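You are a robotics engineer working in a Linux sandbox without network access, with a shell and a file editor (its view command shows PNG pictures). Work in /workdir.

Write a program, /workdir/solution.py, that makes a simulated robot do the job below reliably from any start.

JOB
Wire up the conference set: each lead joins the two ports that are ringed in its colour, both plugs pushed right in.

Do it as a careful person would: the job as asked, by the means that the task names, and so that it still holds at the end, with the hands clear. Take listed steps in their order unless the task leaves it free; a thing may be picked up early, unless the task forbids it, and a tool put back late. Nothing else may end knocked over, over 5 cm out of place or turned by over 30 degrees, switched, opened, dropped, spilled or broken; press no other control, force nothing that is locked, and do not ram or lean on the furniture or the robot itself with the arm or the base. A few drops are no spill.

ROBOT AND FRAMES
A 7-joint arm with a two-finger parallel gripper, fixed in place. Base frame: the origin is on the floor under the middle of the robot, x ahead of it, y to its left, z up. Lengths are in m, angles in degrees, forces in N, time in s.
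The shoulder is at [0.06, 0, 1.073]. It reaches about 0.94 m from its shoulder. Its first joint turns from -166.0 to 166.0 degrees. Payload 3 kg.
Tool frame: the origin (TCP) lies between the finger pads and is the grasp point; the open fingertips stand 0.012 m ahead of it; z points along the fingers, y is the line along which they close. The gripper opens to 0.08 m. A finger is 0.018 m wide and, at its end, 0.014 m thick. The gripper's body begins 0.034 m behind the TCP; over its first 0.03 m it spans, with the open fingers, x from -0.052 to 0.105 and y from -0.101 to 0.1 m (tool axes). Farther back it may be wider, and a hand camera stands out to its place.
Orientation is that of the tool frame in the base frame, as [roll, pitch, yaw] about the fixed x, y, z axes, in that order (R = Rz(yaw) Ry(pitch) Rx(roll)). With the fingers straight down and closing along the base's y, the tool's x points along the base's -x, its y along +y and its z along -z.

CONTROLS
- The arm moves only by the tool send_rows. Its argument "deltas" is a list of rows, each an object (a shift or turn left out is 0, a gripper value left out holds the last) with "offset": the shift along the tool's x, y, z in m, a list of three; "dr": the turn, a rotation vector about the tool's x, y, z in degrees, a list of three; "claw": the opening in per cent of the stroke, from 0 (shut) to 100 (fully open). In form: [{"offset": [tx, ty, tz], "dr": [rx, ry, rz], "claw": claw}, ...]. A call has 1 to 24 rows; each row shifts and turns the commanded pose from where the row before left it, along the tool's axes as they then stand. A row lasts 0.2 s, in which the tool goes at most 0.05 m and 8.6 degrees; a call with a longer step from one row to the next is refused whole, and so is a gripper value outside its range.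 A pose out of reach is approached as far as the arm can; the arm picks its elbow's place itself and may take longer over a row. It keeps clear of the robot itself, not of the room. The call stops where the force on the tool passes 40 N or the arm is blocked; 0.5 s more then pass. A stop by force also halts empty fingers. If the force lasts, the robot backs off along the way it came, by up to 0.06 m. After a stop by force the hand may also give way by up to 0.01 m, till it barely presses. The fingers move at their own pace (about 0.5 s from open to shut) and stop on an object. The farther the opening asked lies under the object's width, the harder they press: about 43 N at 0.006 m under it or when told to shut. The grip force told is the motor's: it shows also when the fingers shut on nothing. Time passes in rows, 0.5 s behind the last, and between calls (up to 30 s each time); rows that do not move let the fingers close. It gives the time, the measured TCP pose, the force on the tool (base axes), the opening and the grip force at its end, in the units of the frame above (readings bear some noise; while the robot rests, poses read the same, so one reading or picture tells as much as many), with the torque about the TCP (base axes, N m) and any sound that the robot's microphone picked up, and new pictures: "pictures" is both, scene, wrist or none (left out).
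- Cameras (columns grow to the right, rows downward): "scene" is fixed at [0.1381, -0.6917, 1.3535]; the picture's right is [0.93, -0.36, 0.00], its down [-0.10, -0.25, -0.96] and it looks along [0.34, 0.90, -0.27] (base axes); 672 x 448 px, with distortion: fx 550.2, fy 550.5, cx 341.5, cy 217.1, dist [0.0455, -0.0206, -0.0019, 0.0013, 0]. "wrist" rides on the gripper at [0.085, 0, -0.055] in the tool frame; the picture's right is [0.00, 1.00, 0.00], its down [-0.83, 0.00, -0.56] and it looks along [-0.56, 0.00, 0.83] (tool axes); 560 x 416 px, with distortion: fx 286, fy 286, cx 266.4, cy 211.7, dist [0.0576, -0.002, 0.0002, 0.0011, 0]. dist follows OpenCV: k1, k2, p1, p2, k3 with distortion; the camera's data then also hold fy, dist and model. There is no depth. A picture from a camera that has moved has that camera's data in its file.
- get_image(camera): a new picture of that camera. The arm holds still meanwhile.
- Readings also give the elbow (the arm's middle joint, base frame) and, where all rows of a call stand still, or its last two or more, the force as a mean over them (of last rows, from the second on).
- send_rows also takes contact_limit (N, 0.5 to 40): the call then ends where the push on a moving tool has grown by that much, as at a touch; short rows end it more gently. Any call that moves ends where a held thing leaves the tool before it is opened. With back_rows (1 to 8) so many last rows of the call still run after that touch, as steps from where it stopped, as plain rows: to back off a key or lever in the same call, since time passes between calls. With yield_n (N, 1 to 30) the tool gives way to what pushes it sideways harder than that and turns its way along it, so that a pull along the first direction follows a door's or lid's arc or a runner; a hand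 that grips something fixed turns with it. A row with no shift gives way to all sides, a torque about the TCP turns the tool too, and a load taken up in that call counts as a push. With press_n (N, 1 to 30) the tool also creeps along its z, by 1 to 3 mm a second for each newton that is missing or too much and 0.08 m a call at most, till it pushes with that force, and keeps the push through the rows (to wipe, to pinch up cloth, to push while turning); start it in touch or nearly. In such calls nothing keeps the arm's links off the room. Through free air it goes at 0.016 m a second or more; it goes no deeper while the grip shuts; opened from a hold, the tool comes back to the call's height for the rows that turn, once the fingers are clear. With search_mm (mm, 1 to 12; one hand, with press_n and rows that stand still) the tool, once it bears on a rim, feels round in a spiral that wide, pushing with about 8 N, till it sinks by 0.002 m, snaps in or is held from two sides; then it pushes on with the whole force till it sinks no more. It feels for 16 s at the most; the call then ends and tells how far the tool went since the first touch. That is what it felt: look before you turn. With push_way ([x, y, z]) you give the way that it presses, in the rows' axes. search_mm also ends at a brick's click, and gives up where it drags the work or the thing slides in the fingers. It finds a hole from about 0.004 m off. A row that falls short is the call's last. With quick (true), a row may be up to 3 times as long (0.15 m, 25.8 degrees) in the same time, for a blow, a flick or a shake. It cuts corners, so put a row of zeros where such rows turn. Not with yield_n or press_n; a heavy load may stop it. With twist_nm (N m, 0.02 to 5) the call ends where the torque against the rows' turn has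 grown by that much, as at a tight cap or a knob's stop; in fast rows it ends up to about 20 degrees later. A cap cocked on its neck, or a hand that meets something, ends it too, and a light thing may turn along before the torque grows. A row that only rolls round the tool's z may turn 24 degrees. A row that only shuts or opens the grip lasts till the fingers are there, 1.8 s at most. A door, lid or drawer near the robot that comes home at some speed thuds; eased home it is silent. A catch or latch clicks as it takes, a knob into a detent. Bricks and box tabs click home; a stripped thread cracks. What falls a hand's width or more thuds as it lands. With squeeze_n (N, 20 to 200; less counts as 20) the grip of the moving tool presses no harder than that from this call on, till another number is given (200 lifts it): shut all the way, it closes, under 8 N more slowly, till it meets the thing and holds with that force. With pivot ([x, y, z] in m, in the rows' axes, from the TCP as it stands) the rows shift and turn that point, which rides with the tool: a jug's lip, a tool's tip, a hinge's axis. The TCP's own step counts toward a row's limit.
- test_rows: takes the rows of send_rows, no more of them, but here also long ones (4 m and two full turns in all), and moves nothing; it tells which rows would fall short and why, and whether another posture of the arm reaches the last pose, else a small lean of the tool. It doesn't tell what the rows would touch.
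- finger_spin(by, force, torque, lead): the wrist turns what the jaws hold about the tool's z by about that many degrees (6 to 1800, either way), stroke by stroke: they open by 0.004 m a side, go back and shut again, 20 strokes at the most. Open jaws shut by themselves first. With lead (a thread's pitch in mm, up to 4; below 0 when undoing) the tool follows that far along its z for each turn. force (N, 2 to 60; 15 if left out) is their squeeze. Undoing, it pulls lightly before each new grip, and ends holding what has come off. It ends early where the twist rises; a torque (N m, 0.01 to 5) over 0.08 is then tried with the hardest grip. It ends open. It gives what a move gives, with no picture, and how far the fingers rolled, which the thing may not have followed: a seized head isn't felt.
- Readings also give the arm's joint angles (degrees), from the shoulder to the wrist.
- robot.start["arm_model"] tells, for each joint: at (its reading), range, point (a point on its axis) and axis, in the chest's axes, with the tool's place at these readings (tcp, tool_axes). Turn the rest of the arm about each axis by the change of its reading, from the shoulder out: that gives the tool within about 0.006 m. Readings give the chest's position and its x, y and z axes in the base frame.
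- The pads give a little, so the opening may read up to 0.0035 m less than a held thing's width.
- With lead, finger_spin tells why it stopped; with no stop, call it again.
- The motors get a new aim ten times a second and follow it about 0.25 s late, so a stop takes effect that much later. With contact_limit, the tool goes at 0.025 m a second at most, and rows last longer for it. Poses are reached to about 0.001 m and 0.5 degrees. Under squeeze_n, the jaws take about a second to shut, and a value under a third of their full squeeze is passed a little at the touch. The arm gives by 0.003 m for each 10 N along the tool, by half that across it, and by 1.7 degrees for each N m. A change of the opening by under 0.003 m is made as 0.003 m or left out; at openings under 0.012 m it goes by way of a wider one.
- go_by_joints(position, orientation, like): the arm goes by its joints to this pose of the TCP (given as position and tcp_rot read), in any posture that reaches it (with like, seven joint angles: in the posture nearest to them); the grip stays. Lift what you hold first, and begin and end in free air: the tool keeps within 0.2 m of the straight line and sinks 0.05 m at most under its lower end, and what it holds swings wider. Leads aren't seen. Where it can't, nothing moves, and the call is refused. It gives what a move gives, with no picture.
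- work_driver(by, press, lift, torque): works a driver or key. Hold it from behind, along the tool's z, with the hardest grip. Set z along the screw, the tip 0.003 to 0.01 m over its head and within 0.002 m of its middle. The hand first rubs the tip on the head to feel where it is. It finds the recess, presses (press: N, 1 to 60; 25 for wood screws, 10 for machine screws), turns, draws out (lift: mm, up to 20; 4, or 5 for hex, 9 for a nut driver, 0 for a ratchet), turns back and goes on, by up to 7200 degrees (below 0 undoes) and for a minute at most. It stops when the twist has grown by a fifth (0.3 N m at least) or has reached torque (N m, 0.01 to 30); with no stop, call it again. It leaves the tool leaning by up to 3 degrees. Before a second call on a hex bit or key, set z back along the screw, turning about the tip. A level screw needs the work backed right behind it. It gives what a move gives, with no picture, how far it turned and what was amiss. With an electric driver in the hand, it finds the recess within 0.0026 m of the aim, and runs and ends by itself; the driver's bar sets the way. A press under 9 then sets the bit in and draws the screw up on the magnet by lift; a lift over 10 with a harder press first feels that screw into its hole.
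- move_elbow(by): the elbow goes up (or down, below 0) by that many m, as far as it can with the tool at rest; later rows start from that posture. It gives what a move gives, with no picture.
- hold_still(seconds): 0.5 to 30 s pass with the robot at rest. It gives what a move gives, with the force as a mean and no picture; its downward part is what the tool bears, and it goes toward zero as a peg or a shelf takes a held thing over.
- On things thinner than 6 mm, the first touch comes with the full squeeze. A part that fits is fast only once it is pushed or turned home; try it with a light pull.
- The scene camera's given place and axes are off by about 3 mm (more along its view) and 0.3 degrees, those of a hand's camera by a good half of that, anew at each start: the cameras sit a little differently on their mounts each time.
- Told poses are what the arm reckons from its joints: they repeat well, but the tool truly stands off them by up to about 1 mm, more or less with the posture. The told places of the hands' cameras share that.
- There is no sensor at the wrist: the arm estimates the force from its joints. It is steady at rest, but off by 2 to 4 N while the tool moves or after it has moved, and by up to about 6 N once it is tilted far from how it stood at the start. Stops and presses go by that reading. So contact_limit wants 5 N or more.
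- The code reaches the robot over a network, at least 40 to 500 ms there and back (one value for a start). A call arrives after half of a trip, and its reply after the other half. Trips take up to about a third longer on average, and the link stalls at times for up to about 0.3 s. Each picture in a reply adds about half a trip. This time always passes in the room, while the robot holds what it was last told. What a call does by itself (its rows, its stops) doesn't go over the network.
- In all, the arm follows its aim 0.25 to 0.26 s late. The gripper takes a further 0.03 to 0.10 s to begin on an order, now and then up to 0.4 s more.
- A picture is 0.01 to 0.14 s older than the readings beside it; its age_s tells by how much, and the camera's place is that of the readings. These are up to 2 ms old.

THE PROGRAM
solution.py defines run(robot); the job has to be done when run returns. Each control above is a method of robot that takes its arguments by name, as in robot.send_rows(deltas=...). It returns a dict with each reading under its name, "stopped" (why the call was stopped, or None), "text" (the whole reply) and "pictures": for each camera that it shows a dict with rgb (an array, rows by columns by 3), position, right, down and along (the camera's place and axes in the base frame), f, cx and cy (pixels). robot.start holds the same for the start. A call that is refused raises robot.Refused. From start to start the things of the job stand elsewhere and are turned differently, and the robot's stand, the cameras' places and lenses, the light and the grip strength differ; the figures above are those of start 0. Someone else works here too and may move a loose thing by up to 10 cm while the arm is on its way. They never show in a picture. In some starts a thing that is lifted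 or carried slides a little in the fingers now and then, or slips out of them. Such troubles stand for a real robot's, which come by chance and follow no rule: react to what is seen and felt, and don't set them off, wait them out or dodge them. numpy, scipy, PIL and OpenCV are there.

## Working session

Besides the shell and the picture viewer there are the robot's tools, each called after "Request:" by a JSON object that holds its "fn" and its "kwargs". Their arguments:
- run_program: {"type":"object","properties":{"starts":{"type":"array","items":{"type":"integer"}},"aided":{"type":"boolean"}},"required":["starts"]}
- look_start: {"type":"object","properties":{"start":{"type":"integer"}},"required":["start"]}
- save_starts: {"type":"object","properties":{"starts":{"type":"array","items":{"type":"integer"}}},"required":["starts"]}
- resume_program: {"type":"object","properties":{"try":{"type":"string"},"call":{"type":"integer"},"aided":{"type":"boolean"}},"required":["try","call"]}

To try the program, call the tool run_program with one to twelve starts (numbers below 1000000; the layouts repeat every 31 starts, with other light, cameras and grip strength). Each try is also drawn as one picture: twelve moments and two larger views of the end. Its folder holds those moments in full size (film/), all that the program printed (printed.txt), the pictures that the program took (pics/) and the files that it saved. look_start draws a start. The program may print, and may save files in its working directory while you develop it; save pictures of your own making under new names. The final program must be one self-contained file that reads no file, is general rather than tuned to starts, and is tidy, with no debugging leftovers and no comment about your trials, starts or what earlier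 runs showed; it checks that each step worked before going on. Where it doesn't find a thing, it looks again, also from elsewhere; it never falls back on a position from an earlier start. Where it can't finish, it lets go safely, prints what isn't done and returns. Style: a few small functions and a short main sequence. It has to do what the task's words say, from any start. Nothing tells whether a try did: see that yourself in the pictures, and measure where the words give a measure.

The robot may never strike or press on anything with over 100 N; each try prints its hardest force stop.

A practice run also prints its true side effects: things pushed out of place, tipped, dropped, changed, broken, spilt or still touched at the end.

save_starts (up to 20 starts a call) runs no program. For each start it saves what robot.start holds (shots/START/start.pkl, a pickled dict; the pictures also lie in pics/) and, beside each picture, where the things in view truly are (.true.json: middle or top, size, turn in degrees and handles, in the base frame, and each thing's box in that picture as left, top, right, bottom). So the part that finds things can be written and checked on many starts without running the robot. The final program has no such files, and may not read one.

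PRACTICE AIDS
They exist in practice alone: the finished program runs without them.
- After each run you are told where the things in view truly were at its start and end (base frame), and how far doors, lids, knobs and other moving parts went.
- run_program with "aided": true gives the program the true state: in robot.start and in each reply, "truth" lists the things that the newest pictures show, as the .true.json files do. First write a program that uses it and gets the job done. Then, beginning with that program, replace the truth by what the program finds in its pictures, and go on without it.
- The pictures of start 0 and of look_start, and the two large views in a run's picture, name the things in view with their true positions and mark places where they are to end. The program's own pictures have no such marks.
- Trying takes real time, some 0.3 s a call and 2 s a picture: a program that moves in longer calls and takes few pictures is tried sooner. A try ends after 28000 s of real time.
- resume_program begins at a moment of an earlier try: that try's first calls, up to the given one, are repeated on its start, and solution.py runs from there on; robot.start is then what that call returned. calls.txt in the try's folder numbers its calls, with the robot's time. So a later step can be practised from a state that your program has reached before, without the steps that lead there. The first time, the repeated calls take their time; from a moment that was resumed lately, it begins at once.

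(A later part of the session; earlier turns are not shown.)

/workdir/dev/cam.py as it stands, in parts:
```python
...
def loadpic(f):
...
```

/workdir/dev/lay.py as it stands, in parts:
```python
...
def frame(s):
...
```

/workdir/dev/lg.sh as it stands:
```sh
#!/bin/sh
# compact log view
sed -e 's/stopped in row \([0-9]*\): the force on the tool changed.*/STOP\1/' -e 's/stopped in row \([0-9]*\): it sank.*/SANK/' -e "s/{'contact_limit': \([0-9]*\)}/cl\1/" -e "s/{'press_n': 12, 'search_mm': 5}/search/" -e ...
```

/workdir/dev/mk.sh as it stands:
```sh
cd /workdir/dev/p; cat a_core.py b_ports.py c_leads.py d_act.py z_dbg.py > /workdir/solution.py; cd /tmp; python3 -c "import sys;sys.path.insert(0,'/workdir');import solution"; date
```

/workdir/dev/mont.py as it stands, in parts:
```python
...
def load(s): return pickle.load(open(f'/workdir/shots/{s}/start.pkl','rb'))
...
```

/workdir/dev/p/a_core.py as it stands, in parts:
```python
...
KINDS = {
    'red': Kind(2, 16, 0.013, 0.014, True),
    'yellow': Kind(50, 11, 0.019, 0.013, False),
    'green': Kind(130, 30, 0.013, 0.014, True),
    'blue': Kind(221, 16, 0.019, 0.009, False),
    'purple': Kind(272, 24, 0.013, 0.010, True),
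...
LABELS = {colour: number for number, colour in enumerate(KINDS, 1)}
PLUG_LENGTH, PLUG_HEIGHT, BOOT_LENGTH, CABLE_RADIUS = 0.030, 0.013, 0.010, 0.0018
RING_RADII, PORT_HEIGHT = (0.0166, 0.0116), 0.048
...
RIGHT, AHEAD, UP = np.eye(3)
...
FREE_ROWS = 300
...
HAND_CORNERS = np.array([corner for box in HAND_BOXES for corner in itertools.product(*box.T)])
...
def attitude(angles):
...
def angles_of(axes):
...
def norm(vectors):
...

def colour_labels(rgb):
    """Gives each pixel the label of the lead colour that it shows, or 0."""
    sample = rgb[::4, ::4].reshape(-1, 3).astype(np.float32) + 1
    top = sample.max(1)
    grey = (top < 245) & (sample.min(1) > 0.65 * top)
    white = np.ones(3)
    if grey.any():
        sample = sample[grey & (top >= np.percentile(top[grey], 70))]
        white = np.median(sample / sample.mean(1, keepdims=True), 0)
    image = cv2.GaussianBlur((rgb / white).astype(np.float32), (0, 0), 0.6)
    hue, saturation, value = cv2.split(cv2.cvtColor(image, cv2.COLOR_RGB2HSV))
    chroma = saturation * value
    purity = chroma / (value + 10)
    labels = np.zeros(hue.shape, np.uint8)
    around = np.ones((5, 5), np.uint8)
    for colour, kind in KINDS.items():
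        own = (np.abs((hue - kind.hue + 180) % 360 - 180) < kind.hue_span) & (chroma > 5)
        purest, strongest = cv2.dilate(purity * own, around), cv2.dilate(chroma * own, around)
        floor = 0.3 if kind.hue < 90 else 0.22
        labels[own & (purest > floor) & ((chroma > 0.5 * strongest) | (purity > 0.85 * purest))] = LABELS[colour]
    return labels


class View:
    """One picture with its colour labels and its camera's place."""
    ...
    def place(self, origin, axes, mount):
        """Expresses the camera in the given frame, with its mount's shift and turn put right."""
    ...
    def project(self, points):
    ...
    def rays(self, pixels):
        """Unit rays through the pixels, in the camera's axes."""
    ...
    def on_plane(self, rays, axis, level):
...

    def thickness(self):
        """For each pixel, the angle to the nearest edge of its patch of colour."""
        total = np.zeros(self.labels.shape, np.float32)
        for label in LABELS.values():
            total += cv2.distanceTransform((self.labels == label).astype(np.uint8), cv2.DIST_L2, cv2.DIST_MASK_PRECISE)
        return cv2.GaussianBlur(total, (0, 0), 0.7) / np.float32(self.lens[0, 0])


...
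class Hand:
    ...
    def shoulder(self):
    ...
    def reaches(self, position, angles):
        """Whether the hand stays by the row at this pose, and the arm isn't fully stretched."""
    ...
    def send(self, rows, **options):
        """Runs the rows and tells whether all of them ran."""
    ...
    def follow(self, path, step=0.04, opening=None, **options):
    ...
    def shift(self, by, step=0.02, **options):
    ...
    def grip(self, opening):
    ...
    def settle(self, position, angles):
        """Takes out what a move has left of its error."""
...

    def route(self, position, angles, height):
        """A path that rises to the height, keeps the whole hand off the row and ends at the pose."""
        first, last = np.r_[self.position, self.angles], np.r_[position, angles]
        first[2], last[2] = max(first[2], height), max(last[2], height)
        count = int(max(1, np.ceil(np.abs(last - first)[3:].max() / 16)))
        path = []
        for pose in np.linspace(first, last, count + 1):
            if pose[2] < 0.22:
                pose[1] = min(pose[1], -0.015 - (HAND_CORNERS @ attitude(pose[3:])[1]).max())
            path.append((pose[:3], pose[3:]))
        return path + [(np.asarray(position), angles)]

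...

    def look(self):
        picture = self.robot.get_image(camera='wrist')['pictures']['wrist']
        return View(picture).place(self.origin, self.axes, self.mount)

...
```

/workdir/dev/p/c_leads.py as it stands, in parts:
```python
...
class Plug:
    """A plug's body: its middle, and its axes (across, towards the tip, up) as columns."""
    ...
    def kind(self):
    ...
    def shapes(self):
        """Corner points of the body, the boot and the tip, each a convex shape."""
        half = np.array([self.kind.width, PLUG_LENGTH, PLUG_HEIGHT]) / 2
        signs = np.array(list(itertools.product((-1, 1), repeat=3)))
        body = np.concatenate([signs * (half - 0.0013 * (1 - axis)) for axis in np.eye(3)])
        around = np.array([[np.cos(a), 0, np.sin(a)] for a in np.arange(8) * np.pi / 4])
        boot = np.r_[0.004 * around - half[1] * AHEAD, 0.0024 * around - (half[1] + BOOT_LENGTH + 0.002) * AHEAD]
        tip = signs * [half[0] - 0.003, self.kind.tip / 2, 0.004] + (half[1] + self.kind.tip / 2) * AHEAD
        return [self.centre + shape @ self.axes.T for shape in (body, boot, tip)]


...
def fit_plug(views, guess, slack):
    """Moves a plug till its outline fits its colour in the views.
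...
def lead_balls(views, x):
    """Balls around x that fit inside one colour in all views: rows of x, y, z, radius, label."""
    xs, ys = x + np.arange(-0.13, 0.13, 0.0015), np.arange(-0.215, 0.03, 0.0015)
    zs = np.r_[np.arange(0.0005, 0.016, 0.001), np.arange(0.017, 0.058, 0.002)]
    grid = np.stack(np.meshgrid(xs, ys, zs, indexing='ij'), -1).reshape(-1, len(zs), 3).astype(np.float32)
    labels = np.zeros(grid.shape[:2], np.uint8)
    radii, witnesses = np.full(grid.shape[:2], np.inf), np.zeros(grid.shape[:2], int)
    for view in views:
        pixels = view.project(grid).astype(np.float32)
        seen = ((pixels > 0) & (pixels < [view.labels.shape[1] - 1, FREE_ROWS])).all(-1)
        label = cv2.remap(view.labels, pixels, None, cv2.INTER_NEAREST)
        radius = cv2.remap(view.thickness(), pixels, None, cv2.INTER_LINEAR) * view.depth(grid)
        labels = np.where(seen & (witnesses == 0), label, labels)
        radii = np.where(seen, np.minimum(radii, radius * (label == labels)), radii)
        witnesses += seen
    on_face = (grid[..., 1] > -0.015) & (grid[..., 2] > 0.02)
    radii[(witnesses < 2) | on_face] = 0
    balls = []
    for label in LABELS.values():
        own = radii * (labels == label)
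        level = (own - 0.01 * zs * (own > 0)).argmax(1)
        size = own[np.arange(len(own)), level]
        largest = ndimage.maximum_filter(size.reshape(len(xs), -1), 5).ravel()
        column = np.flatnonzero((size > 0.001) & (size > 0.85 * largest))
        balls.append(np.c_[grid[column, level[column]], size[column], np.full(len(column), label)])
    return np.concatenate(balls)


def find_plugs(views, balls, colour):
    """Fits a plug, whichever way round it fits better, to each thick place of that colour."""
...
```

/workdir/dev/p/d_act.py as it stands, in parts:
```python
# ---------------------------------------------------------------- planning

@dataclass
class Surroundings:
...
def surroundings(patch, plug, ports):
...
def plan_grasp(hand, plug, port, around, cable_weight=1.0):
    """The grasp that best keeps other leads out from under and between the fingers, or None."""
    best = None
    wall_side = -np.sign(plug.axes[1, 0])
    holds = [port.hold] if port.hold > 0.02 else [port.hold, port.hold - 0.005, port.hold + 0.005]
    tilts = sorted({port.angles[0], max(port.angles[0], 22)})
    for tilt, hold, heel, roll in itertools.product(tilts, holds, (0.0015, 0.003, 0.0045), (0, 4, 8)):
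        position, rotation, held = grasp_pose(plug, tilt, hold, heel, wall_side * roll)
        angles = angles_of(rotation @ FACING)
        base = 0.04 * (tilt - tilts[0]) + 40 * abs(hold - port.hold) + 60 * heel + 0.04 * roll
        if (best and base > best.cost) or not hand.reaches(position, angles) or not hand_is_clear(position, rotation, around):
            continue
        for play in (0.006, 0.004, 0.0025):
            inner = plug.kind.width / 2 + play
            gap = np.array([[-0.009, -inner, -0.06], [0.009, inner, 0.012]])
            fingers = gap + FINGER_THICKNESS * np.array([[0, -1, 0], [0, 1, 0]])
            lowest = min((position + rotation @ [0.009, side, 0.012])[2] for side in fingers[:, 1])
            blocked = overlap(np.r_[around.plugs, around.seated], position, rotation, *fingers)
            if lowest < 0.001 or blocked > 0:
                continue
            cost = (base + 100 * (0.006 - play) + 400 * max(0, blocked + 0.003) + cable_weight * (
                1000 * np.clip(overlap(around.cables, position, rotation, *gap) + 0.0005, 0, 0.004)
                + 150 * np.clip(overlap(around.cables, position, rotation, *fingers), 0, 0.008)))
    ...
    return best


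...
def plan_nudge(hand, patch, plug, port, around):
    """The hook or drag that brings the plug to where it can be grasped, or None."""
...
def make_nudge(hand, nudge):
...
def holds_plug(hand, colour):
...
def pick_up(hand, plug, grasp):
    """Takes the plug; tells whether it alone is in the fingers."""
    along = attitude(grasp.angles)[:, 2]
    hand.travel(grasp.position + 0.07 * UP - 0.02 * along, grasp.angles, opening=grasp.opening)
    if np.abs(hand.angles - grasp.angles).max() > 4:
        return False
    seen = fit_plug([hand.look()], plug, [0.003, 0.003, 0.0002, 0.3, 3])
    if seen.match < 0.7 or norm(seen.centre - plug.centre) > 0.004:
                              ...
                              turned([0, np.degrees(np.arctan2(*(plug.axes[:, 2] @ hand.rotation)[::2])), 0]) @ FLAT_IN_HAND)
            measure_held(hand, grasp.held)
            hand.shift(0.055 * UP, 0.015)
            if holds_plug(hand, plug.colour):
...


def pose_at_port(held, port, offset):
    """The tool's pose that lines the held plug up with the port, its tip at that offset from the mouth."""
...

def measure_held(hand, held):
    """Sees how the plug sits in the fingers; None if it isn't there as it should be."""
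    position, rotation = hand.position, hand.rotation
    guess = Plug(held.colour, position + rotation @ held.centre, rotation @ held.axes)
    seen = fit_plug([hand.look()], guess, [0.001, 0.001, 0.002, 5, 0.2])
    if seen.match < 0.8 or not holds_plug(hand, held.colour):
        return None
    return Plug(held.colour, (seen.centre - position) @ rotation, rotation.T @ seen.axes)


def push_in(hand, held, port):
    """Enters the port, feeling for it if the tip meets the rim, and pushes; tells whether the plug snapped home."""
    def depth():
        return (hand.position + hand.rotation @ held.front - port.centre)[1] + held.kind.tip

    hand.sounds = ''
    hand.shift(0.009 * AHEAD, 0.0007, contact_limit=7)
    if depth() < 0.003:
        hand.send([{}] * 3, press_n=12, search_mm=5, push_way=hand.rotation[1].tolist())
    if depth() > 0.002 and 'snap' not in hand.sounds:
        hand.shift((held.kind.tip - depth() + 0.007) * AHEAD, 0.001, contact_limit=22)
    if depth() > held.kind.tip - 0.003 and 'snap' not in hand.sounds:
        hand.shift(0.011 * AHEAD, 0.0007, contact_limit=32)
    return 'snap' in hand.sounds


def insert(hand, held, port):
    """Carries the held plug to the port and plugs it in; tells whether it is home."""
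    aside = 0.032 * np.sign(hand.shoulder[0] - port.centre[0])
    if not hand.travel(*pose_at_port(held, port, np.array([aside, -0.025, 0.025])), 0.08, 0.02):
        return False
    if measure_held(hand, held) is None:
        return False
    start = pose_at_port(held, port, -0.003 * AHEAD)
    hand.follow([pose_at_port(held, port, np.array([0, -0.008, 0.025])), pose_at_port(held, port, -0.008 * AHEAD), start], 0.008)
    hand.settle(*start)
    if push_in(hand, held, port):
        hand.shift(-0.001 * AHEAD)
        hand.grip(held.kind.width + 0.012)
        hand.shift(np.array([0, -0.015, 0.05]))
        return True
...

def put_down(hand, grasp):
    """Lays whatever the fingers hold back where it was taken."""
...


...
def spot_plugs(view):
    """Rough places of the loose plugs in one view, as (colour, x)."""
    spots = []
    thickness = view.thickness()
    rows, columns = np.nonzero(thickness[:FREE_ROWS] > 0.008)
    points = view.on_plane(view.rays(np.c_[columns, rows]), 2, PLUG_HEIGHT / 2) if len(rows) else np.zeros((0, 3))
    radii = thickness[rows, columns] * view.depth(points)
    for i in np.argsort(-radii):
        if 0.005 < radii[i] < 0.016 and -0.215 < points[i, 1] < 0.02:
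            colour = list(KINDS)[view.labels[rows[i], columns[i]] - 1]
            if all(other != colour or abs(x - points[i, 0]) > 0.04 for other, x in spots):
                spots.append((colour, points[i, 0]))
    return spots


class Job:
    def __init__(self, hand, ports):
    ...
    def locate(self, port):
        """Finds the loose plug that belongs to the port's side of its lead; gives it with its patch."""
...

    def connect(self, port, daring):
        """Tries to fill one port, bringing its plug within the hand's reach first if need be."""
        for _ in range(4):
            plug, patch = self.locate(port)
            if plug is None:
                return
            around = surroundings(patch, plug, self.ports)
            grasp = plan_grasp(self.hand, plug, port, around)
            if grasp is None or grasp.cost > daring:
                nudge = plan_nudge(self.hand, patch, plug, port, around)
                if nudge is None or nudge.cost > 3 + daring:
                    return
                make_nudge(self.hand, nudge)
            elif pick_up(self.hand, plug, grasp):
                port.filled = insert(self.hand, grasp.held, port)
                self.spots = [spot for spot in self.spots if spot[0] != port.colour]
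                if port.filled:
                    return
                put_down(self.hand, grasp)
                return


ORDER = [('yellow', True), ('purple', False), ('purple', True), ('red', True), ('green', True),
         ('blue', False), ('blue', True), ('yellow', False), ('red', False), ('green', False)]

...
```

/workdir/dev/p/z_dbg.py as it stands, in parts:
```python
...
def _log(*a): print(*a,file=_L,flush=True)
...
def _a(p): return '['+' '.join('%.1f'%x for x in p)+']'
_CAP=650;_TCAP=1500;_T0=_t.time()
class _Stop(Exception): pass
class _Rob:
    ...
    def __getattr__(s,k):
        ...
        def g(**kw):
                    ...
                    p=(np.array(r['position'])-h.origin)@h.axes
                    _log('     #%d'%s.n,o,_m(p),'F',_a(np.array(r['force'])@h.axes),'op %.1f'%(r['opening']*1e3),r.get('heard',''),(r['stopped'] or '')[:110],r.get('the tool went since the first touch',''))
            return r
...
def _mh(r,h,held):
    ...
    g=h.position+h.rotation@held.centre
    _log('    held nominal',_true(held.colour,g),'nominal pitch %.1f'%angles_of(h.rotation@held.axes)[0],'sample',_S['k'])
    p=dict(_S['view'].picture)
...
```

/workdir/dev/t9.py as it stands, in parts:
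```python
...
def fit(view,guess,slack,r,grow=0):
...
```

```bash
cd /workdir/dev; cat > t10.py <<'E'
from t9 import *
import t9
S=[]
for run in ('011_start0','011_start4'):
    for f in sorted(glob.glob(f'../runs/{run}/held_*.pkl')):
        d=pickle.load(open(f,'rb'))
        if d['pos'][2]<.03: continue
        v=View(d['pic']).place(d['origin'],d['axes'],d['mount']);h=d['held']
        S.append((v,Plug(h['colour'],d['pos']+d['rot']@h['centre'],d['rot']@h['axes']),np.degrees(np.arcsin(h['axes'][2,1]))))
def mk(shr):
  def body(plug,r):
    half=np.array([plug.kind.width-shr,PLUG_LENGTH,PLUG_HEIGHT])/2
    signs=np.array(list(itertools.product((-1,1),repeat=3)))
    dirs=np.array([d for d in itertools.product((0,1),repeat=3) if any(d)],float);dirs/=norm(dirs)[:,None]
    return plug.centre+np.concatenate([signs*(half-r+r*d) for d in dirs])@plug.axes.T
  return body
for r,shr,grow in((.002,0,0),(.002,.0005,0),(.0026,0,0),(.0026,.0004,0),(.0032,0,0),(.0026,0,-.5),(.002,0,-.7)):
    t9.body=mk(shr)
    X=[];M=[]
    for v,g,t in S:
        x,m=fit(v,g,np.array([.002,.002,.002,6,.2]),r,grow);X.append(np.r_[x[:4],x[2]+np.radians(x[3])*(15+g.kind.tip*1e3)]);M.append(m)
    X=np.array(X);w=np.array([g.kind.width>.015 for _,g,_ in S]);t=np.array([t>15 for *_,t in S])
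    print(r,shr,grow,'mis',np.mean(M).round(),'sd',X.std(0).round(1),'| narrow',X[~w&~t].mean(0).round(1),'wide',X[w&~t].mean(0).round(1),'tilted',X[t].mean(0).round(1))
E
python3 t10.py
```

```text
0.002 0 0 mis 106.0 sd [0.2 1.2 0.5 1.5 0.7] | narrow [-0.3  3.  -0.9 -0.5 -1.2] wide [-0.4  1.7 -0.5 -0.5 -0.7] tilted [-0.3  3.8 -0.7  0.3 -0.6]
0.002 0.0005 0 mis 100.0 sd [0.2 1.  0.6 1.6 0.6] | narrow [-0.3  0.7  0.2 -1.7 -0.6] wide [-0.4 -0.1  0.5 -1.7 -0.3] tilted [-0.3  1.6 -0.2 -0.4 -0.4]
0.0026 0 0 mis 101.0 sd [0.2 1.1 0.6 1.6 0.7] | narrow [-0.3  2.  -0.6  1.2  0. ] wide [-0.4  0.7 -0.   0.6  0.2] tilted [-0.3  2.6 -0.5  1.2 -0. ]
0.0026 0.0004 0 mis 96.0 sd [0.2 1.  0.6 1.6 0.7] | narrow [-0.3  0.1  0.3  0.3  0.5] wide [-0.4 -0.7  0.8 -0.4  0.6] tilted [-0.3  0.8 -0.1  0.7  0.2]
0.0032 0 0 mis 98.0 sd [0.2 1.1 0.6 1.7 0.7] | narrow [-0.3  1.  -0.2  3.3  1.4] wide [-0.4 -0.4  0.5  1.7  1.2] tilted [-0.3  1.4 -0.4  2.2  0.7]
0.0026 0 -0.5 mis 100.0 sd [0.2 1.  0.6 1.5 0.7] | narrow [-0.3  0.5  0.2  1.1  0.7] wide [-0.4 -0.5  0.6  0.6  0.9] tilted [-0.3  1.1 -0.2  1.3  0.5]
0.002 0 -0.7 mis 104.0 sd [0.2 1.  0.6 1.6 0.6] | narrow [-0.3  0.9  0.2 -0.7 -0.2] wide [-0.4  0.1  0.4 -0.4  0.2] tilted [-0.3  1.7 -0.2  0.5  0.1]
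```

```bash
cd /workdir/dev/p; cat > ../ed.py <<'E'
def sub(f,a,b):
    f='/workdir/dev/p/'+f
    s=open(f).read(); assert s.count(a)==1,(f,a,s.count(a)); open(f,'w').write(s.replace(a,b))
def between(f,a,b,new):
    f='/workdir/dev/p/'+f
    s=open(f).read(); assert s.count(a)==1,(f,a,s.count(a)); i=s.index(a); j=s.index(b,i+1) if b else len(s); open(f,'w').write(s[:i]+new+s[j:])
E
cd ..; python3 - <<'E'
from ed import *
between('a_core.py','    def thickness(self):','\n\n# ------','''    def thickness(self, label):
        """For each pixel, the angle to the edge of its patch of that colour, bridged under crossing cables."""
        own = (self.labels == label).astype(np.uint8)
        crossing = cv2.dilate(((self.labels > 0) & (own == 0)).astype(np.uint8), disc(2))
        own |= crossing & cv2.morphologyEx(own, cv2.MORPH_CLOSE, disc(9))
        distance = cv2.distanceTransform(own, cv2.DIST_L2, cv2.DIST_MASK_PRECISE)
        return cv2.GaussianBlur(distance, (0, 0), 0.7) / np.float32(self.lens[0, 0])
''')
sub('a_core.py','def colour_labels(rgb):','''def disc(radius):
    return cv2.getStructuringElement(cv2.MORPH_ELLIPSE, (2 * radius + 1,) * 2)


def colour_labels(rgb):''')
between('a_core.py','    def route(self','    def look(self)','''    def is_at(self, position, angles):
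        return norm(self.position - position) < 0.004 and np.abs(self.angles - angles).max() < 2

    def route(self, position, angles, height):
        """A path that rises to the height, keeps the hand off the row and within reach, and ends at the pose."""
        first, last = np.r_[self.position, self.angles], np.r_[position, angles]
        first[2], last[2] = max(first[2], height), max(last[2], height)
        count = int(max(1, np.ceil(np.abs(last - first)[3:].max() / 16)))
        path = []
        for pose in np.linspace(first, last, count + 1):
            if pose[2] < 0.22:
                pose[1] = min(pose[1], -0.015 - (HAND_CORNERS @ attitude(pose[3:])[1]).max())
            for _ in range(20 if path else 0):
                if not self.reaches(pose[:3], pose[3:]):
                    pose[0] += 0.005 * np.sign(self.shoulder[0] - pose[0])
            path.append((pose[:3], pose[3:]))
        return path + [(np.asarray(position), angles)]

    def travel(self, position, angles, height=0.11, step=0.045, opening=None):
        """Goes to the pose over everything on the top; tells whether it got there."""
        for _ in range(2):
            if not self.follow(self.route(position, angles, height), step, opening):
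                return False
            if self.is_at(position, angles):
                return True
        return False

''')
# model
sub('c_leads.py','''        body = np.concatenate([signs * (half - 0.0013 * (1 - axis)) for axis in np.eye(3)])
''','''        ways = np.array(list(itertools.product((0., 1.), repeat=3))[1:])
        body = np.concatenate([signs * (half + EDGE_RADIUS * (way / norm(way) - 1)) for way in ways])
''')
sub('c_leads.py',"half = np.array([self.kind.width, PLUG_LENGTH, PLUG_HEIGHT]) / 2","half = np.array([self.kind.width - 0.0004, PLUG_LENGTH, PLUG_HEIGHT]) / 2")
sub('a_core.py',"PLUG_LENGTH, PLUG_HEIGHT, BOOT_LENGTH, CABLE_RADIUS = 0.030, 0.013, 0.010, 0.0018","PLUG_LENGTH, PLUG_HEIGHT, EDGE_RADIUS, BOOT_LENGTH, CABLE_RADIUS = 0.030, 0.013, 0.0024, 0.010, 0.0018")
between('c_leads.py','    labels = np.zeros(grid.shape[:2], np.uint8)','        level = (own','''    pixels = [view.project(grid).astype(np.float32) for view in views]
    seen = [((spots > 0) & (spots < [view.labels.shape[1] - 1, FREE_ROWS])).all(-1) for view, spots in zip(views, pixels)]
    depths = [view.depth(grid).astype(np.float32) for view in views]
    on_face = (grid[..., 1] > -0.015) & (grid[..., 2] > 0.02)
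    usable = (np.sum(seen, 0) > 1) & ~on_face
    balls = []
    for label in LABELS.values():
        own = np.where(usable, np.float32(1), np.float32(0))
        for view, spots, shown, depth in zip(views, pixels, seen, depths):
            np.minimum(own, cv2.remap(view.thickness(label), spots, None, cv2.INTER_LINEAR) * depth, out=own, where=shown)
''')
# act
between('d_act.py','    spots = []\n    thickness','class Job','''    spots = []
    for colour, label in LABELS.items():
        thickness = view.thickness(label)
        rows, columns = np.nonzero(thickness[:FREE_ROWS] > 0.008)
        points = view.on_plane(view.rays(np.c_[columns, rows]), 2, PLUG_HEIGHT / 2) if len(rows) else np.zeros((0, 3))
        radii = thickness[rows, columns] * view.depth(points)
        for i in np.argsort(-radii):
            if (0.005 < radii[i] < 0.016 and -0.215 < points[i, 1] < 0.02
                    and all(other != colour or abs(x - points[i, 0]) > 0.04 for other, x in spots)):
                spots.append((colour, points[i, 0]))
    return spots


''')
sub('d_act.py',"if lowest < 0.001 or blocked > 0:","if lowest < 0.001 or blocked > -0.001:")
sub('d_act.py',"400 * max(0, blocked + 0.003)","400 * max(0, blocked + 0.004)")
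sub('d_act.py','''    hand.travel(grasp.position + 0.07 * UP - 0.02 * along, grasp.angles, opening=grasp.opening)
    if np.abs(hand.angles - grasp.angles).max() > 4:
        return False
''','''    if not hand.travel(grasp.position + 0.07 * UP - 0.02 * along, grasp.angles, opening=grasp.opening):
        return False
''')
sub('d_act.py',"            measure_held(hand, grasp.held)\n","")
between('d_act.py','def measure_held(','def put_down(','''def measure_held(hand, held):
    """Sees how the plug sits in the fingers: as it was taken, as it has slid, or None if it is lost or far out."""
    position, rotation = hand.position, hand.rotation
    guess = Plug(held.colour, position + rotation @ held.centre, rotation @ held.axes)
    view = hand.look()
    column, row = view.project(guess.centre).round().astype(int)
    view.labels[:row, column - 15:column + 16] = HIDDEN
    seen = fit_plug([view], guess, [0.002, 0.002, 0.002, 6, 0.2])
    _, along, rise = guess.own(seen.front + held.kind.tip * seen.axes[:, 1]) - (PLUG_LENGTH / 2 + held.kind.tip) * AHEAD
    pitch = angles_of(guess.axes.T @ seen.axes)[0]
    if seen.match < 0.8 or not holds_plug(hand, held.colour) or abs(pitch) > 9 or along < -0.005:
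        return None
    if abs(along) < 0.003 and abs(rise) < 0.0015 and abs(pitch) < 4:
        return held
    return Plug(held.colour, (seen.centre - position) @ rotation * [1, 0, 1], rotation.T @ seen.axes)


def push_in(hand, held, port):
    """Enters the port, feeling for it if the tip meets the rim, and pushes; tells whether the plug snapped home."""
    def depth():
        return (hand.position + hand.rotation @ held.front - port.centre)[1] + held.kind.tip

    hand.sounds = ''
    hand.shift(0.01 * AHEAD, 0.0007, contact_limit=7)
    if depth() < 0.0045:
        hand.send([{}] * 3, press_n=12, search_mm=5, push_way=hand.rotation[1].tolist())
    for least_depth, give, force in ((0.002, 0.008, 24), (0.0035, 0.014, 36)):
        if 'snap' not in hand.sounds and depth() > least_depth:
            hand.shift((held.kind.tip - depth() + give) * AHEAD, 0.001, contact_limit=force)
    return 'snap' in hand.sounds


def insert(hand, taken, port):
    """Carries the held plug to the port and plugs it in; tells whether it is home."""
    waiting = np.array([0.032 * np.sign(hand.shoulder[0] - port.centre[0]), -0.025, 0.025])
    if not hand.travel(*pose_at_port(taken, port, waiting), 0.08, 0.02):
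        return False
    for _ in range(2):
        held = measure_held(hand, taken)
        if held is None:
            return False
        way = [pose_at_port(held, port, np.array([0, -0.008, rise])) for rise in (0.025, 0)]
        start = pose_at_port(held, port, -0.003 * AHEAD)
        if hand.follow(way + [start], 0.008):
            hand.settle(*start)
            if push_in(hand, held, port):
                hand.shift(-0.001 * AHEAD)
                hand.grip(held.kind.width + 0.012)
                hand.shift(np.array([0, -0.015, 0.05]))
                return True
        hand.shift(-(held.kind.tip + 0.012) * AHEAD, 0.004)
        hand.follow([pose_at_port(taken, port, waiting * [0, 1, 1]), pose_at_port(taken, port, waiting)], 0.015)
    return False


''')
sub('a_core.py',"PLUG_LENGTH, PLUG_HEIGHT, EDGE","HIDDEN = len(LABELS) + 1\nPLUG_LENGTH, PLUG_HEIGHT, EDGE")
between('d_act.py','    def connect(self','\n\nORDER','''    def connect(self, port, daring):
        """Tries to fill one port, bringing its plug within the hand's reach first if need be."""
        limit = daring
        for _ in range(5):
            plug, patch = self.locate(port)
            if plug is None:
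                return
            around = surroundings(patch, plug, self.ports)
            grasp = plan_grasp(self.hand, plug, port, around)
            if grasp is None or grasp.cost > limit:
                nudge = plan_nudge(self.hand, patch, plug, port, around)
                if nudge is None or nudge.cost > 3 + daring:
                    return
                make_nudge(self.hand, nudge)
                limit = daring
            elif pick_up(self.hand, plug, grasp):
                port.filled = insert(self.hand, grasp.held, port)
                self.spots = [spot for spot in self.spots if spot[0] != port.colour]
                if port.filled:
                    return
                put_down(self.hand, grasp)
            else:
                limit = max(0.6, grasp.cost - 0.3)
''')
sub('z_dbg.py',"(r['stopped'] or '')[:110],","(r['stopped'] or '')[:110],r['text'][:330].replace('\\n','|') if 'search_mm' in o and not r['stopped'] else '',")
sub('z_dbg.py',"    _log('    held nominal',","    _log('    held','NONE' if r is None else 'same' if r is held else 'CORRECTED',")
E
sh mk.sh; cat > t11.py <<'E'
import sys,pickle,time
exec(''.join(open('/workdir/dev/p/'+f).read() for f in('a_core.py','b_ports.py','c_leads.py','d_act.py')))
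from cam import loadpic
run=sys.argv[1];x=float(sys.argv[2])
d=pickle.load(open(f'../runs/{run}/frame.pkl','rb'))
V=[View(loadpic(f'../runs/{run}/pics/{n}_wrist.png')).place(d['origin'],d['axes'],d['mount']) for n in sys.argv[3:]]
print(spot_plugs(V[0]))
t=time.time();b=lead_balls(V,x);print(len(b),time.time()-t)
for c in KINDS:
    for p in find_plugs(V,b,c): print(c,(p.centre*1e3).round(1),angles_of(p.axes).round(1),p.match)
print(time.time()-t)
E
python3 t11.py 011_start0 0.36 325 327 329;python3 t11.py 011_start0 0.31 106 108 111
```

```text
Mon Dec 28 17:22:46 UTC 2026
[('yellow', np.float64(0.35979163912123346))]
322 0.574547290802002
yellow [360.3 -66.6   6.5] [  0.    0.  -67.5] 0.0
1.0215580463409424
[('yellow', np.float64(0.35839966359103936)), ('blue', np.float64(0.3935729690488615)), ('purple', np.float64(0.3043232171889723))]
443 0.5778303146362305
yellow [359.4 -66.2   6.5] [  0.    0.  -81.3] 0.0
blue [ 388.6 -144.7    6.5] [  0.   0. -89.] 0.0
purple [311.8 -82.4   6.5] [  0.    0.  -79.7] 0.0
1.4824910163879395
```

```bash
cd /workdir/dev; sed -i 's/_CAP=650;_TCAP=1500/_CAP=750;_TCAP=2400/' p/z_dbg.py; sh mk.sh
```

```text
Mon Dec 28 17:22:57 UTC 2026
```

Request:
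{"fn": "run_program", "kwargs": {"starts": [1,2,7,10,13,24], "aided": true}}

```text
start 1: the program ran to its end; ended at 994 s after 511 calls; force stops 5, the hardest at 41 N; side effects: none; picture: runs/012_start1/film.png
truly, at the start (base frame, m): green lead middle [0.38, 0.438, 0.928]; green plug middle [0.272, 0.636, 0.932], turned 29.0 degrees; green plug middle [0.488, 0.24, 0.932], turned -151.0 degrees; blue lead middle [0.736, -0.039, 0.929]; blue plug middle [0.606, 0.117, 0.932], turned 40.0 degrees; blue plug middle [0.865, -0.195, 0.932], turned -140.0 degrees; red lead middle [0.426, 0.473, 0.929]; red plug middle [0.337, 0.641, 0.932], turned 28.0 degrees; red plug middle [0.515, 0.305, 0.932], turned -152.0 degrees; yellow lead middle [0.76, 0.041, 0.93]; yellow plug middle [0.594, 0.204, 0.932], turned 43.0 degrees; yellow plug middle [0.916, -0.132, 0.932], turned -136.0 degrees; purple lead middle [0.656, 0.193, 0.929]; purple plug middle [0.481, 0.388, 0.932], turned 39.0 degrees; purple plug middle [0.819, -0.011, 0.935], turned -141.0 degrees
truly, at the end (base frame, m): green lead middle [0.435, 0.351, 0.948]; green plug middle [0.437, 0.506, 0.974], turned -49.0 degrees; green plug middle [0.592, 0.331, 0.974], turned -49.0 degrees; blue lead middle [0.647, 0.118, 0.952]; blue plug middle [0.653, 0.256, 0.975], turned -47.0 degrees; blue plug middle [0.785, 0.107, 0.974], turned -48.0 degrees; red lead middle [0.497, 0.298, 0.951]; red plug middle [0.519, 0.413, 0.974], turned -49.0 degrees; red plug middle [0.623, 0.295, 0.974], turned -49.0 degrees; yellow lead middle [0.701, 0.05, 0.947]; yellow plug middle [0.687, 0.222, 0.974], turned -47.0 degrees; yellow plug middle [0.866, 0.018, 0.974], turned -48.0 degrees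; purple lead middle [0.758, -0.015, 0.945]; purple plug middle [0.717, 0.186, 0.974], turned -48.0 degrees; purple plug middle [0.944, -0.073, 0.973], turned -50.0 degrees; small pot plant middle [0.207, 0.747, 1.035], turned 45.0 degrees
truly, parts that move: white cupboard right key turns from 0 (shut) to 90 (open) degrees: 0 at the start, 0 to 0 on the way, 0 at the end

start 2: the program ran to its end; ended at 864 s after 461 calls; force stops 1, the hardest at 40 N; side effects: none; picture: runs/012_start2/film.png
truly, at the start (base frame, m): green lead middle [0.296, 0.312, 0.928]; green plug middle [0.145, 0.48, 0.932], turned 42.0 degrees; green plug middle [0.446, 0.145, 0.932], turned -138.0 degrees; blue lead middle [0.654, -0.116, 0.929]; blue plug middle [0.521, 0.038, 0.932], turned 41.0 degrees; blue plug middle [0.786, -0.269, 0.932], turned -139.0 degrees; red lead middle [0.326, 0.402, 0.929]; red plug middle [0.218, 0.559, 0.932], turned 35.0 degrees; red plug middle [0.434, 0.246, 0.932], turned -145.0 degrees; yellow lead middle [0.685, -0.018, 0.929]; yellow plug middle [0.533, 0.148, 0.932], turned 22.0 degrees; yellow plug middle [0.856, -0.173, 0.932], turned -141.0 degrees; purple lead middle [0.586, 0.117, 0.928]; purple plug middle [0.43, 0.328, 0.932], turned 37.0 degrees; purple plug middle [0.743, -0.094, 0.932], turned -143.0 degrees
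truly, at the end (base frame, m): green lead middle [0.364, 0.279, 0.949]; green plug middle [0.365, 0.435, 0.974], turned -49.0 degrees; green plug middle [0.521, 0.26, 0.974], turned -49.0 degrees; blue lead middle [0.574, 0.05, 0.951]; blue plug middle [0.583, 0.186, 0.974], turned -48.0 degrees; blue plug middle [0.714, 0.037, 0.973], turned -51.0 degrees; red lead middle [0.427, 0.224, 0.951]; red plug middle [0.449, 0.342, 0.974], turned -49.0 degrees; red plug middle [0.552, 0.224, 0.974], turned -49.0 degrees; yellow lead middle [0.63, -0.018, 0.947]; yellow plug middle [0.616, 0.152, 0.974], turned -48.0 degrees; yellow plug middle [0.796, -0.052, 0.974], turned -48.0 degrees; purple lead middle [0.687, -0.085, 0.944]; purple plug middle [0.646, 0.114, 0.974], turned -47.0 degrees; purple plug middle [0.874, -0.143, 0.973], turned -48.0 degrees; small pot plant middle [0.136, 0.676, 1.035], turned 45.0 degrees
truly, parts that move: white cupboard right key turns from 0 (shut) to 90 (open) degrees: 0 at the start, 0 to 0 on the way, 0 at the end

start 7: the program ran to its end; ended at 777 s after 391 calls; force stops 0; side effects: none; picture: runs/012_start7/film.png
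truly, at the start (base frame, m): green lead middle [0.265, 0.405, 0.93]; green plug middle [0.133, 0.584, 0.932], turned 32.0 degrees; green plug middle [0.418, 0.241, 0.932], turned -137.0 degrees; blue lead middle [0.604, 0.002, 0.929]; blue plug middle [0.478, 0.16, 0.932], turned 39.0 degrees; blue plug middle [0.731, -0.156, 0.932], turned -141.0 degrees; red lead middle [0.211, 0.439, 0.93]; red plug middle [0.086, 0.58, 0.932], turned 36.0 degrees; red plug middle [0.358, 0.322, 0.933], turned -121.0 degrees; yellow lead middle [0.648, 0.094, 0.928]; yellow plug middle [0.491, 0.268, 0.932], turned 42.0 degrees; yellow plug middle [0.805, -0.08, 0.932], turned -138.0 degrees; purple lead middle [0.495, 0.29, 0.929]; purple plug middle [0.332, 0.497, 0.932], turned 38.0 degrees; purple plug middle [0.655, 0.082, 0.933], turned -144.0 degrees; white cupboard right key middle [0.471, 0.099, 0.856], turned to 0.0 degrees (shut 0.0, open 90.0)
truly, at the end (base frame, m): green lead middle [0.327, 0.387, 0.949]; green plug middle [0.331, 0.542, 0.974], turned -49.0 degrees; green plug middle [0.485, 0.366, 0.974], turned -49.0 degrees; blue lead middle [0.539, 0.156, 0.953]; blue plug middle [0.547, 0.292, 0.974], turned -49.0 degrees; blue plug middle [0.679, 0.143, 0.974], turned -51.0 degrees; red lead middle [0.392, 0.329, 0.953]; red plug middle [0.413, 0.448, 0.974], turned -49.0 degrees; red plug middle [0.517, 0.33, 0.974], turned -48.0 degrees; yellow lead middle [0.595, 0.088, 0.947]; yellow plug middle [0.581, 0.258, 0.974], turned -48.0 degrees; yellow plug middle [0.761, 0.054, 0.975], turned -48.0 degrees; purple lead middle [0.649, 0.022, 0.945]; purple plug middle [0.611, 0.221, 0.974], turned -47.0 degrees; purple plug middle [0.838, -0.037,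 0.973], turned -48.0 degrees; small pot plant middle [0.101, 0.782, 1.035], turned 45.0 degrees
truly, parts that move: white cupboard right key turns from 0 (shut) to 90 (open) degrees: 0 at the start, 0 to 0 on the way, 0 at the end

start 10: the program ran to its end; ended at 763 s after 461 calls; force stops 3, the hardest at 44 N; side effects: none; picture: runs/012_start10/film.png
truly, at the start (base frame, m): green lead middle [0.244, 0.344, 0.928]; green plug middle [0.1, 0.517, 0.932], turned 40.0 degrees; green plug middle [0.388, 0.171, 0.932], turned -140.0 degrees; blue lead middle [0.598, -0.038, 0.929]; blue plug middle [0.468, 0.117, 0.932], turned 40.0 degrees; blue plug middle [0.728, -0.193, 0.932], turned -140.0 degrees; red lead middle [0.254, 0.417, 0.929]; red plug middle [0.137, 0.567, 0.932], turned 38.0 degrees; red plug middle [0.37, 0.267, 0.932], turned -142.0 degrees; yellow lead middle [0.601, 0.086, 0.928]; yellow plug middle [0.468, 0.276, 0.932], turned 42.0 degrees; yellow plug middle [0.723, -0.111, 0.932], turned -137.0 degrees; purple lead middle [0.515, 0.171, 0.929]; purple plug middle [0.326, 0.353, 0.932], turned 44.0 degrees; purple plug middle [0.713, -0.002, 0.932], turned -133.0 degrees
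truly, at the end (base frame, m): green lead middle [0.294, 0.35, 0.949]; green plug middle [0.295, 0.506, 0.974], turned -49.0 degrees; green plug middle [0.45, 0.331, 0.974], turned -49.0 degrees; blue lead middle [0.505, 0.119, 0.951]; blue plug middle [0.512, 0.257, 0.974], turned -48.0 degrees; blue plug middle [0.644, 0.107, 0.974], turned -50.0 degrees; red lead middle [0.356, 0.297, 0.952]; red plug middle [0.378, 0.413, 0.974], turned -49.0 degrees; red plug middle [0.482, 0.295, 0.974], turned -49.0 degrees; yellow lead middle [0.558, 0.053, 0.947]; yellow plug middle [0.545, 0.223, 0.974], turned -48.0 degrees; yellow plug middle [0.725, 0.019, 0.973], turned -49.0 degrees; purple lead middle [0.614, -0.013, 0.945]; purple plug middle [0.575, 0.185, 0.974], turned -48.0 degrees; purple plug middle [0.803, -0.073, 0.974], turned -49.0 degrees; small pot plant middle [0.066, 0.747, 1.035], turned 45.0 degrees
truly, parts that move: white cupboard right key turns from 0 (shut) to 90 (open) degrees: 0 at the start, 0 to 0 on the way, 0 at the end

start 13: the program ran to its end; ended at 869 s after 423 calls; force stops 0; side effects: none; picture: runs/012_start13/film.png
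truly, at the start (base frame, m): green lead middle [0.283, 0.439, 0.928]; green plug middle [0.131, 0.605, 0.932], turned 43.0 degrees; green plug middle [0.435, 0.273, 0.932], turned -138.0 degrees; blue lead middle [0.661, 0.025, 0.929]; blue plug middle [0.52, 0.17, 0.932], turned 44.0 degrees; blue plug middle [0.803, -0.12, 0.932], turned -136.0 degrees; red lead middle [0.347, 0.532, 0.929]; red plug middle [0.215, 0.668, 0.932], turned 45.0 degrees; red plug middle [0.491, 0.409, 0.933], turned -125.0 degrees; yellow lead middle [0.679, 0.12, 0.928]; yellow plug middle [0.509, 0.281, 0.932], turned 47.0 degrees; yellow plug middle [0.85, -0.041, 0.932], turned -133.0 degrees; purple lead middle [0.571, 0.292, 0.928]; purple plug middle [0.402, 0.493, 0.932], turned 41.0 degrees; purple plug middle [0.743, 0.093, 0.932], turned -139.0 degrees
truly, at the end (base frame, m): green lead middle [0.364, 0.421, 0.949]; green plug middle [0.366, 0.577, 0.974], turned -48.0 degrees; green plug middle [0.521, 0.402, 0.974], turned -49.0 degrees; blue lead middle [0.575, 0.19, 0.953]; blue plug middle [0.583, 0.328, 0.974], turned -48.0 degrees; blue plug middle [0.714, 0.178, 0.974], turned -50.0 degrees; red lead middle [0.566, 0.293, 1.001]; red plug middle [0.553, 0.366, 0.974], turned -49.0 degrees; red plug middle [0.678, 0.193, 0.938], turned 38.0 degrees; yellow lead middle [0.629, 0.124, 0.947]; yellow plug middle [0.616, 0.293, 0.974], turned -48.0 degrees; yellow plug middle [0.796, 0.089, 0.974], turned -49.0 degrees; purple lead middle [0.68, 0.063, 0.944]; purple plug middle [0.646, 0.256, 0.974], turned -49.0 degrees; purple plug middle [0.874, -0.002, 0.973], turned -49.0 degrees; white cupboard right key middle [0.506, 0.134, 0.856], turned to 0.0 degrees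 (shut 0.0, open 90.0)
truly, parts that move: white cupboard right key turns from 0 (shut) to 90 (open) degrees: 0 at the start, 0 to 0 on the way, 0 at the end
Not done: the red port of its device has no plug.

start 24: the program ran to its end; ended at 818 s after 429 calls; force stops 1, the hardest at 40 N; side effects: none; picture: runs/012_start24/film.png
truly, at the start (base frame, m): green lead middle [0.333, 0.487, 0.928]; green plug middle [0.189, 0.659, 0.932], turned 40.0 degrees; green plug middle [0.478, 0.314, 0.932], turned -140.0 degrees; blue lead middle [0.688, 0.065, 0.929]; blue plug middle [0.554, 0.216, 0.932], turned 42.0 degrees; blue plug middle [0.823, -0.087, 0.932], turned -138.0 degrees; red lead middle [0.347, 0.601, 0.929]; red plug middle [0.254, 0.767, 0.932], turned 29.0 degrees; red plug middle [0.44, 0.436, 0.932], turned -151.0 degrees; yellow lead middle [0.629, 0.223, 0.929]; yellow plug middle [0.548, 0.431, 0.933], turned 8.0 degrees; yellow plug middle [0.791, 0.061, 0.932], turned -128.0 degrees; purple lead middle [0.572, 0.369, 0.928]; purple plug middle [0.401, 0.567, 0.932], turned 41.0 degrees; purple plug middle [0.741, 0.17, 0.932], turned -141.0 degrees
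truly, at the end (base frame, m): green lead middle [0.42, 0.34, 0.876]; green plug middle [0.556, 0.437, 0.974], turned -49.0 degrees; green plug middle [0.378, 0.311, 0.679], turned 151.0 degrees; blue lead middle [0.611, 0.225, 0.954]; blue plug middle [0.617, 0.363, 0.975], turned -49.0 degrees; blue plug middle [0.75, 0.214, 0.974], turned -49.0 degrees; red lead middle [0.463, 0.399, 0.954]; red plug middle [0.484, 0.519, 0.974], turned -48.0 degrees; red plug middle [0.588, 0.401, 0.974], turned -48.0 degrees; yellow lead middle [0.673, 0.153, 0.947]; yellow plug middle [0.651, 0.328, 0.974], turned -47.0 degrees; yellow plug middle [0.832, 0.125, 0.974], turned -49.0 degrees; purple lead middle [0.713, 0.103, 0.947]; purple plug middle [0.682, 0.291, 0.974], turned -48.0 degrees; purple plug middle [0.909, 0.034, 0.974], turned -50.0 degrees; white cupboard right key middle [0.541, 0.17, 0.856], turned to 0.0 degrees (shut 0.0, open 90.0)
truly, parts that move: white cupboard right key turns from 0 (shut) to 90 (open) degrees: 0 at the start, 0 to 0 on the way, 0 at the end; brown soil slides from 0 (shut) to 2 (open) mm: -0 at the start, -0 to -0 on the way, -0 at the end
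Not done: the green port of its device has no plug.
```

```bash
cd /workdir; tail -qn1 runs/012_*/log.txt; grep -h frame runs/012_*/log.txt; echo; sh dev/lg.sh runs/012_start13/log.txt | awk '/connect the red port of its/{p=1} /connect the green port of its/{p=0} p' | grep -v "cl\(12\|8\|15\) "; echo ------;  sh dev/lg.sh runs/012_start24/log.txt | awk '/connect the green port of its/{p=1} p' | grep -v "cl\(12\|8\|15\) "
```

```text
END calls 511 real 1240 clock 994 from 17:23:16
END calls 461 real 963 clock 763 from 17:23:16
END calls 423 real 981 clock 868 from 17:23:28
END calls 461 real 970 clock 864 from 17:23:29
END calls 429 real 927 clock 818 from 17:23:16
END calls 391 real 874 clock 777 from 17:23:16
frame [0.6421 0.2941 0.9271] [0.0 0.0 -48.6] mount (1.2 1.5 1.8) [0.1 0.1 -0.0] # 36
frame [0.6076 0.1736 0.927 ] [0.0 0.0 -48.4] mount (0.8 1.0 -3.3) [-0.1 0.2 0.6] # 38
frame [0.6926 0.2263 0.9268] [0.0 0.0 -48.6] mount (0.6 1.0 0.3) [-0.1 0.0 0.1] # 36
frame [0.6677 0.1157 0.9262] [0.0 0.0 -48.5] mount (0.5 0.7 0.4) [0.2 -0.1 0.2] # 38
frame [0.5406 0.4748 0.9269] [0.0 0.0 -48.6] mount (1.4 -0.8 -0.4) [0.1 -0.2 0.0] # 38
frame [0.5285 0.3367 0.9261] [0.0 0.0 -48.6] mount (0.8 -0.0 2.2) [-0.3 0.0 -0.2] # 36

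== connect the red port of its device (2.5,) #374 t768
  found #380 (12.8 -33.6 13.1) [-14.9 0.0 -98.1] T-e (4.3 0.5 -2.7) pitch 23 yaw 87
  grasp None
  nudge None plan 13
== result the red port of its device False
== connect the red port of its device (4,) #410 t846
  found #416 (13.8 -33.7 12.1) [-13.9 -0.0 -98.9] T-e (3.4 0.6 -1.7) pitch 23 yaw 87
  grasp None
  nudge None plan 15
== result the red port of its device False
== connect the red port of its device (8,) #416 t856
  found #422 (13.6 -33.8 12.3) [-14.6 0.0 -98.5] T-e (3.6 0.7 -1.9) pitch 23 yaw 87
  grasp None
  nudge None plan 16
== result the red port of its device False
END calls 423 real 981 clock 868 from 17:23:28
------
== connect the green port of its device (2.5,) #390 t748
  NOT FOUND []
== result the green port of its device False
== connect the green port of its device (4,) #402 t766
  NOT FOUND []
== result the green port of its device False
== connect the green port of its device (8,) #414 t791
  NOT FOUND []
== result the green port of its device False
END calls 429 real 927 clock 818 from 17:23:16
```

```bash
cd /workdir; for s in 1 2 7 10 13 24; do echo "=== $s"; sh dev/lg.sh runs/012_start$s/log.txt | grep -n "passed\|blocked\|left the tool\|False\|NONE\|CORRECTED\|NOT FOUND\|nudge None" | cut -c1-170; done
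```

```text
=== 1
35:    held CORRECTED T-e (0.6 1.4 -1.7) pitch 0 yaw 1 nominal pitch -0.1 sample 2
41:  push_in False tip (0.2 9.1 0.5) 
43:    held NONE T-e (0.8 2.1 -1.8) pitch -4 yaw -1 nominal pitch 0.0 sample 3
51:    held CORRECTED T-e (-0.1 0.7 0.3) pitch 2 yaw -0 nominal pitch 0.3 sample 4
56:  push_in False tip (-0.3 2.5 1.5) 
58:    held CORRECTED T-e (-0.2 1.0 0.3) pitch 0 yaw -0 nominal pitch -0.2 sample 5
63:  push_in False tip (0.1 2.5 1.7) 
76:     #204 cl36 (470.8 -24.1 60.3) F [-5.2 -4.1 2.1] op 12.2 snap stopped in row 17: the force on the tool passed its limit at 40 N (the readings are from after the sto
135:     #321 cl24 (237.3 -31.8 61.1) F [-4.0 -4.4 1.1] op 18.1  stopped in row 12: the force on the tool passed its limit at 41 N (the readings are from after the stop);
136:     #322 cl36 (237.4 -31.5 61.5) F [-3.4 -3.4 0.6] op 18.1  stopped in row 12: the force on the tool passed its limit at 40 N (the readings are from after the stop);
137:  push_in False tip (1.6 4.2 2.7) 
139:    held CORRECTED T-e (0.0 0.5 -1.9) pitch 3 yaw 1 nominal pitch -0.3 sample 11
205:    held CORRECTED T-e (-0.2 0.6 -0.5) pitch 0 yaw 1 nominal pitch 0.1 sample 15
209:     #466 cl36 (-295.1 -34.4 64.0) F [0.9 -2.8 3.6] op 11.8  stopped in row 15: the force on the tool passed its limit at 40 N (the readings are from after the stop);
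210:  push_in False tip (0.4 13.9 -0.8) 
212:    held CORRECTED T-e (0.2 -2.7 -0.3) pitch -2 yaw -0 nominal pitch -0.1 sample 16
216:     #476 cl36 (-295.1 -32.2 62.9) F [-0.6 -1.4 2.0] op 11.7  stopped in row 14: the force on the tool passed its limit at 41 N (the readings are from after the stop)
217:  push_in False tip (0.2 13.3 0.2) 
=== 2
81:  push_in False tip (-0.2 11.7 -0.4) 
125:    held CORRECTED T-e (0.3 -0.3 -1.0) pitch -3 yaw 1 nominal pitch -0.0 sample 8
129:  push_in False tip (-0.3 0.6 1.0) 
131:    held CORRECTED T-e (-0.1 -0.1 -0.7) pitch -4 yaw -0 nominal pitch -0.0 sample 9
135:  push_in False tip (-0.5 0.3 1.1) 
148:     #338 cl36 (-109.6 -19.1 57.5) F [0.1 -6.7 1.7] op 18.0 snap stopped in row 15: the force on the tool passed its limit at 40 N (the readings are from after the st
206:    held CORRECTED T-e (0.4 -0.1 -0.7) pitch 0 yaw 1 nominal pitch 0.2 sample 13
=== 7
160:    held NONE T-e (-0.4 1.4 0.3) pitch 0 yaw 1 nominal pitch 0.0 sample 10
168:    held CORRECTED T-e (-0.2 0.8 -0.3) pitch 0 yaw 1 nominal pitch -0.2 sample 11
=== 10
95:    held CORRECTED T-e (0.9 0.2 -1.0) pitch 0 yaw -1 nominal pitch -0.1 sample 6
100:     #244 cl36 (73.8 -28.8 60.5) F [-2.3 -4.8 0.8] op 18.0  stopped in row 17: the force on the tool passed its limit at 42 N (the readings are from after the stop); 
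101:  push_in False tip (1.5 10.3 0.8) 
108:     #255 cl36 (74.8 -30.1 63.5) F [-4.4 -4.9 0.0] op 18.0  stopped in row 15: the force on the tool passed its limit at 44 N (the readings are from after the stop); 
109:  push_in False tip (2.0 5.6 4.2) 
122:  push_in False tip (0.8 2.7 7.9) 
124:    held NONE T-e (1.0 -1.1 -4.0) pitch 13 yaw 0 nominal pitch 0.0 sample 9
197:    held CORRECTED T-e (1.5 1.6 -0.9) pitch 0 yaw 0 nominal pitch 0.1 sample 14
202:     #457 cl36 (-457.4 -29.9 58.7) F [-0.3 -5.9 -1.8] op 12.0 snap stopped in row 15: the force on the tool passed its limit at 40 N (the readings are from after the 
=== 13
16:    held CORRECTED T-e (-0.6 0.8 -1.2) pitch -4 yaw 1 nominal pitch 0.2 sample 1
103:    held CORRECTED T-e (-0.8 1.7 -0.4) pitch -4 yaw -0 nominal pitch -0.0 sample 6
148:  nudge None plan 13
149:== result the red port of its device False
168:  nudge None plan 15
169:== result the red port of its device False
173:  nudge None plan 16
174:== result the red port of its device False
=== 24
106:     #295 cl24 (334.6 -26.5 57.0) F [-2.3 -8.1 4.9] op 17.8 snap stopped in row 14: the force on the tool passed its limit at 40 N (the readings are from after the st
159:  NOT FOUND []
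160:== result the green port of its device False
162:  NOT FOUND []
163:== result the green port of its device False
165:  NOT FOUND []
166:== result the green port of its device False
```

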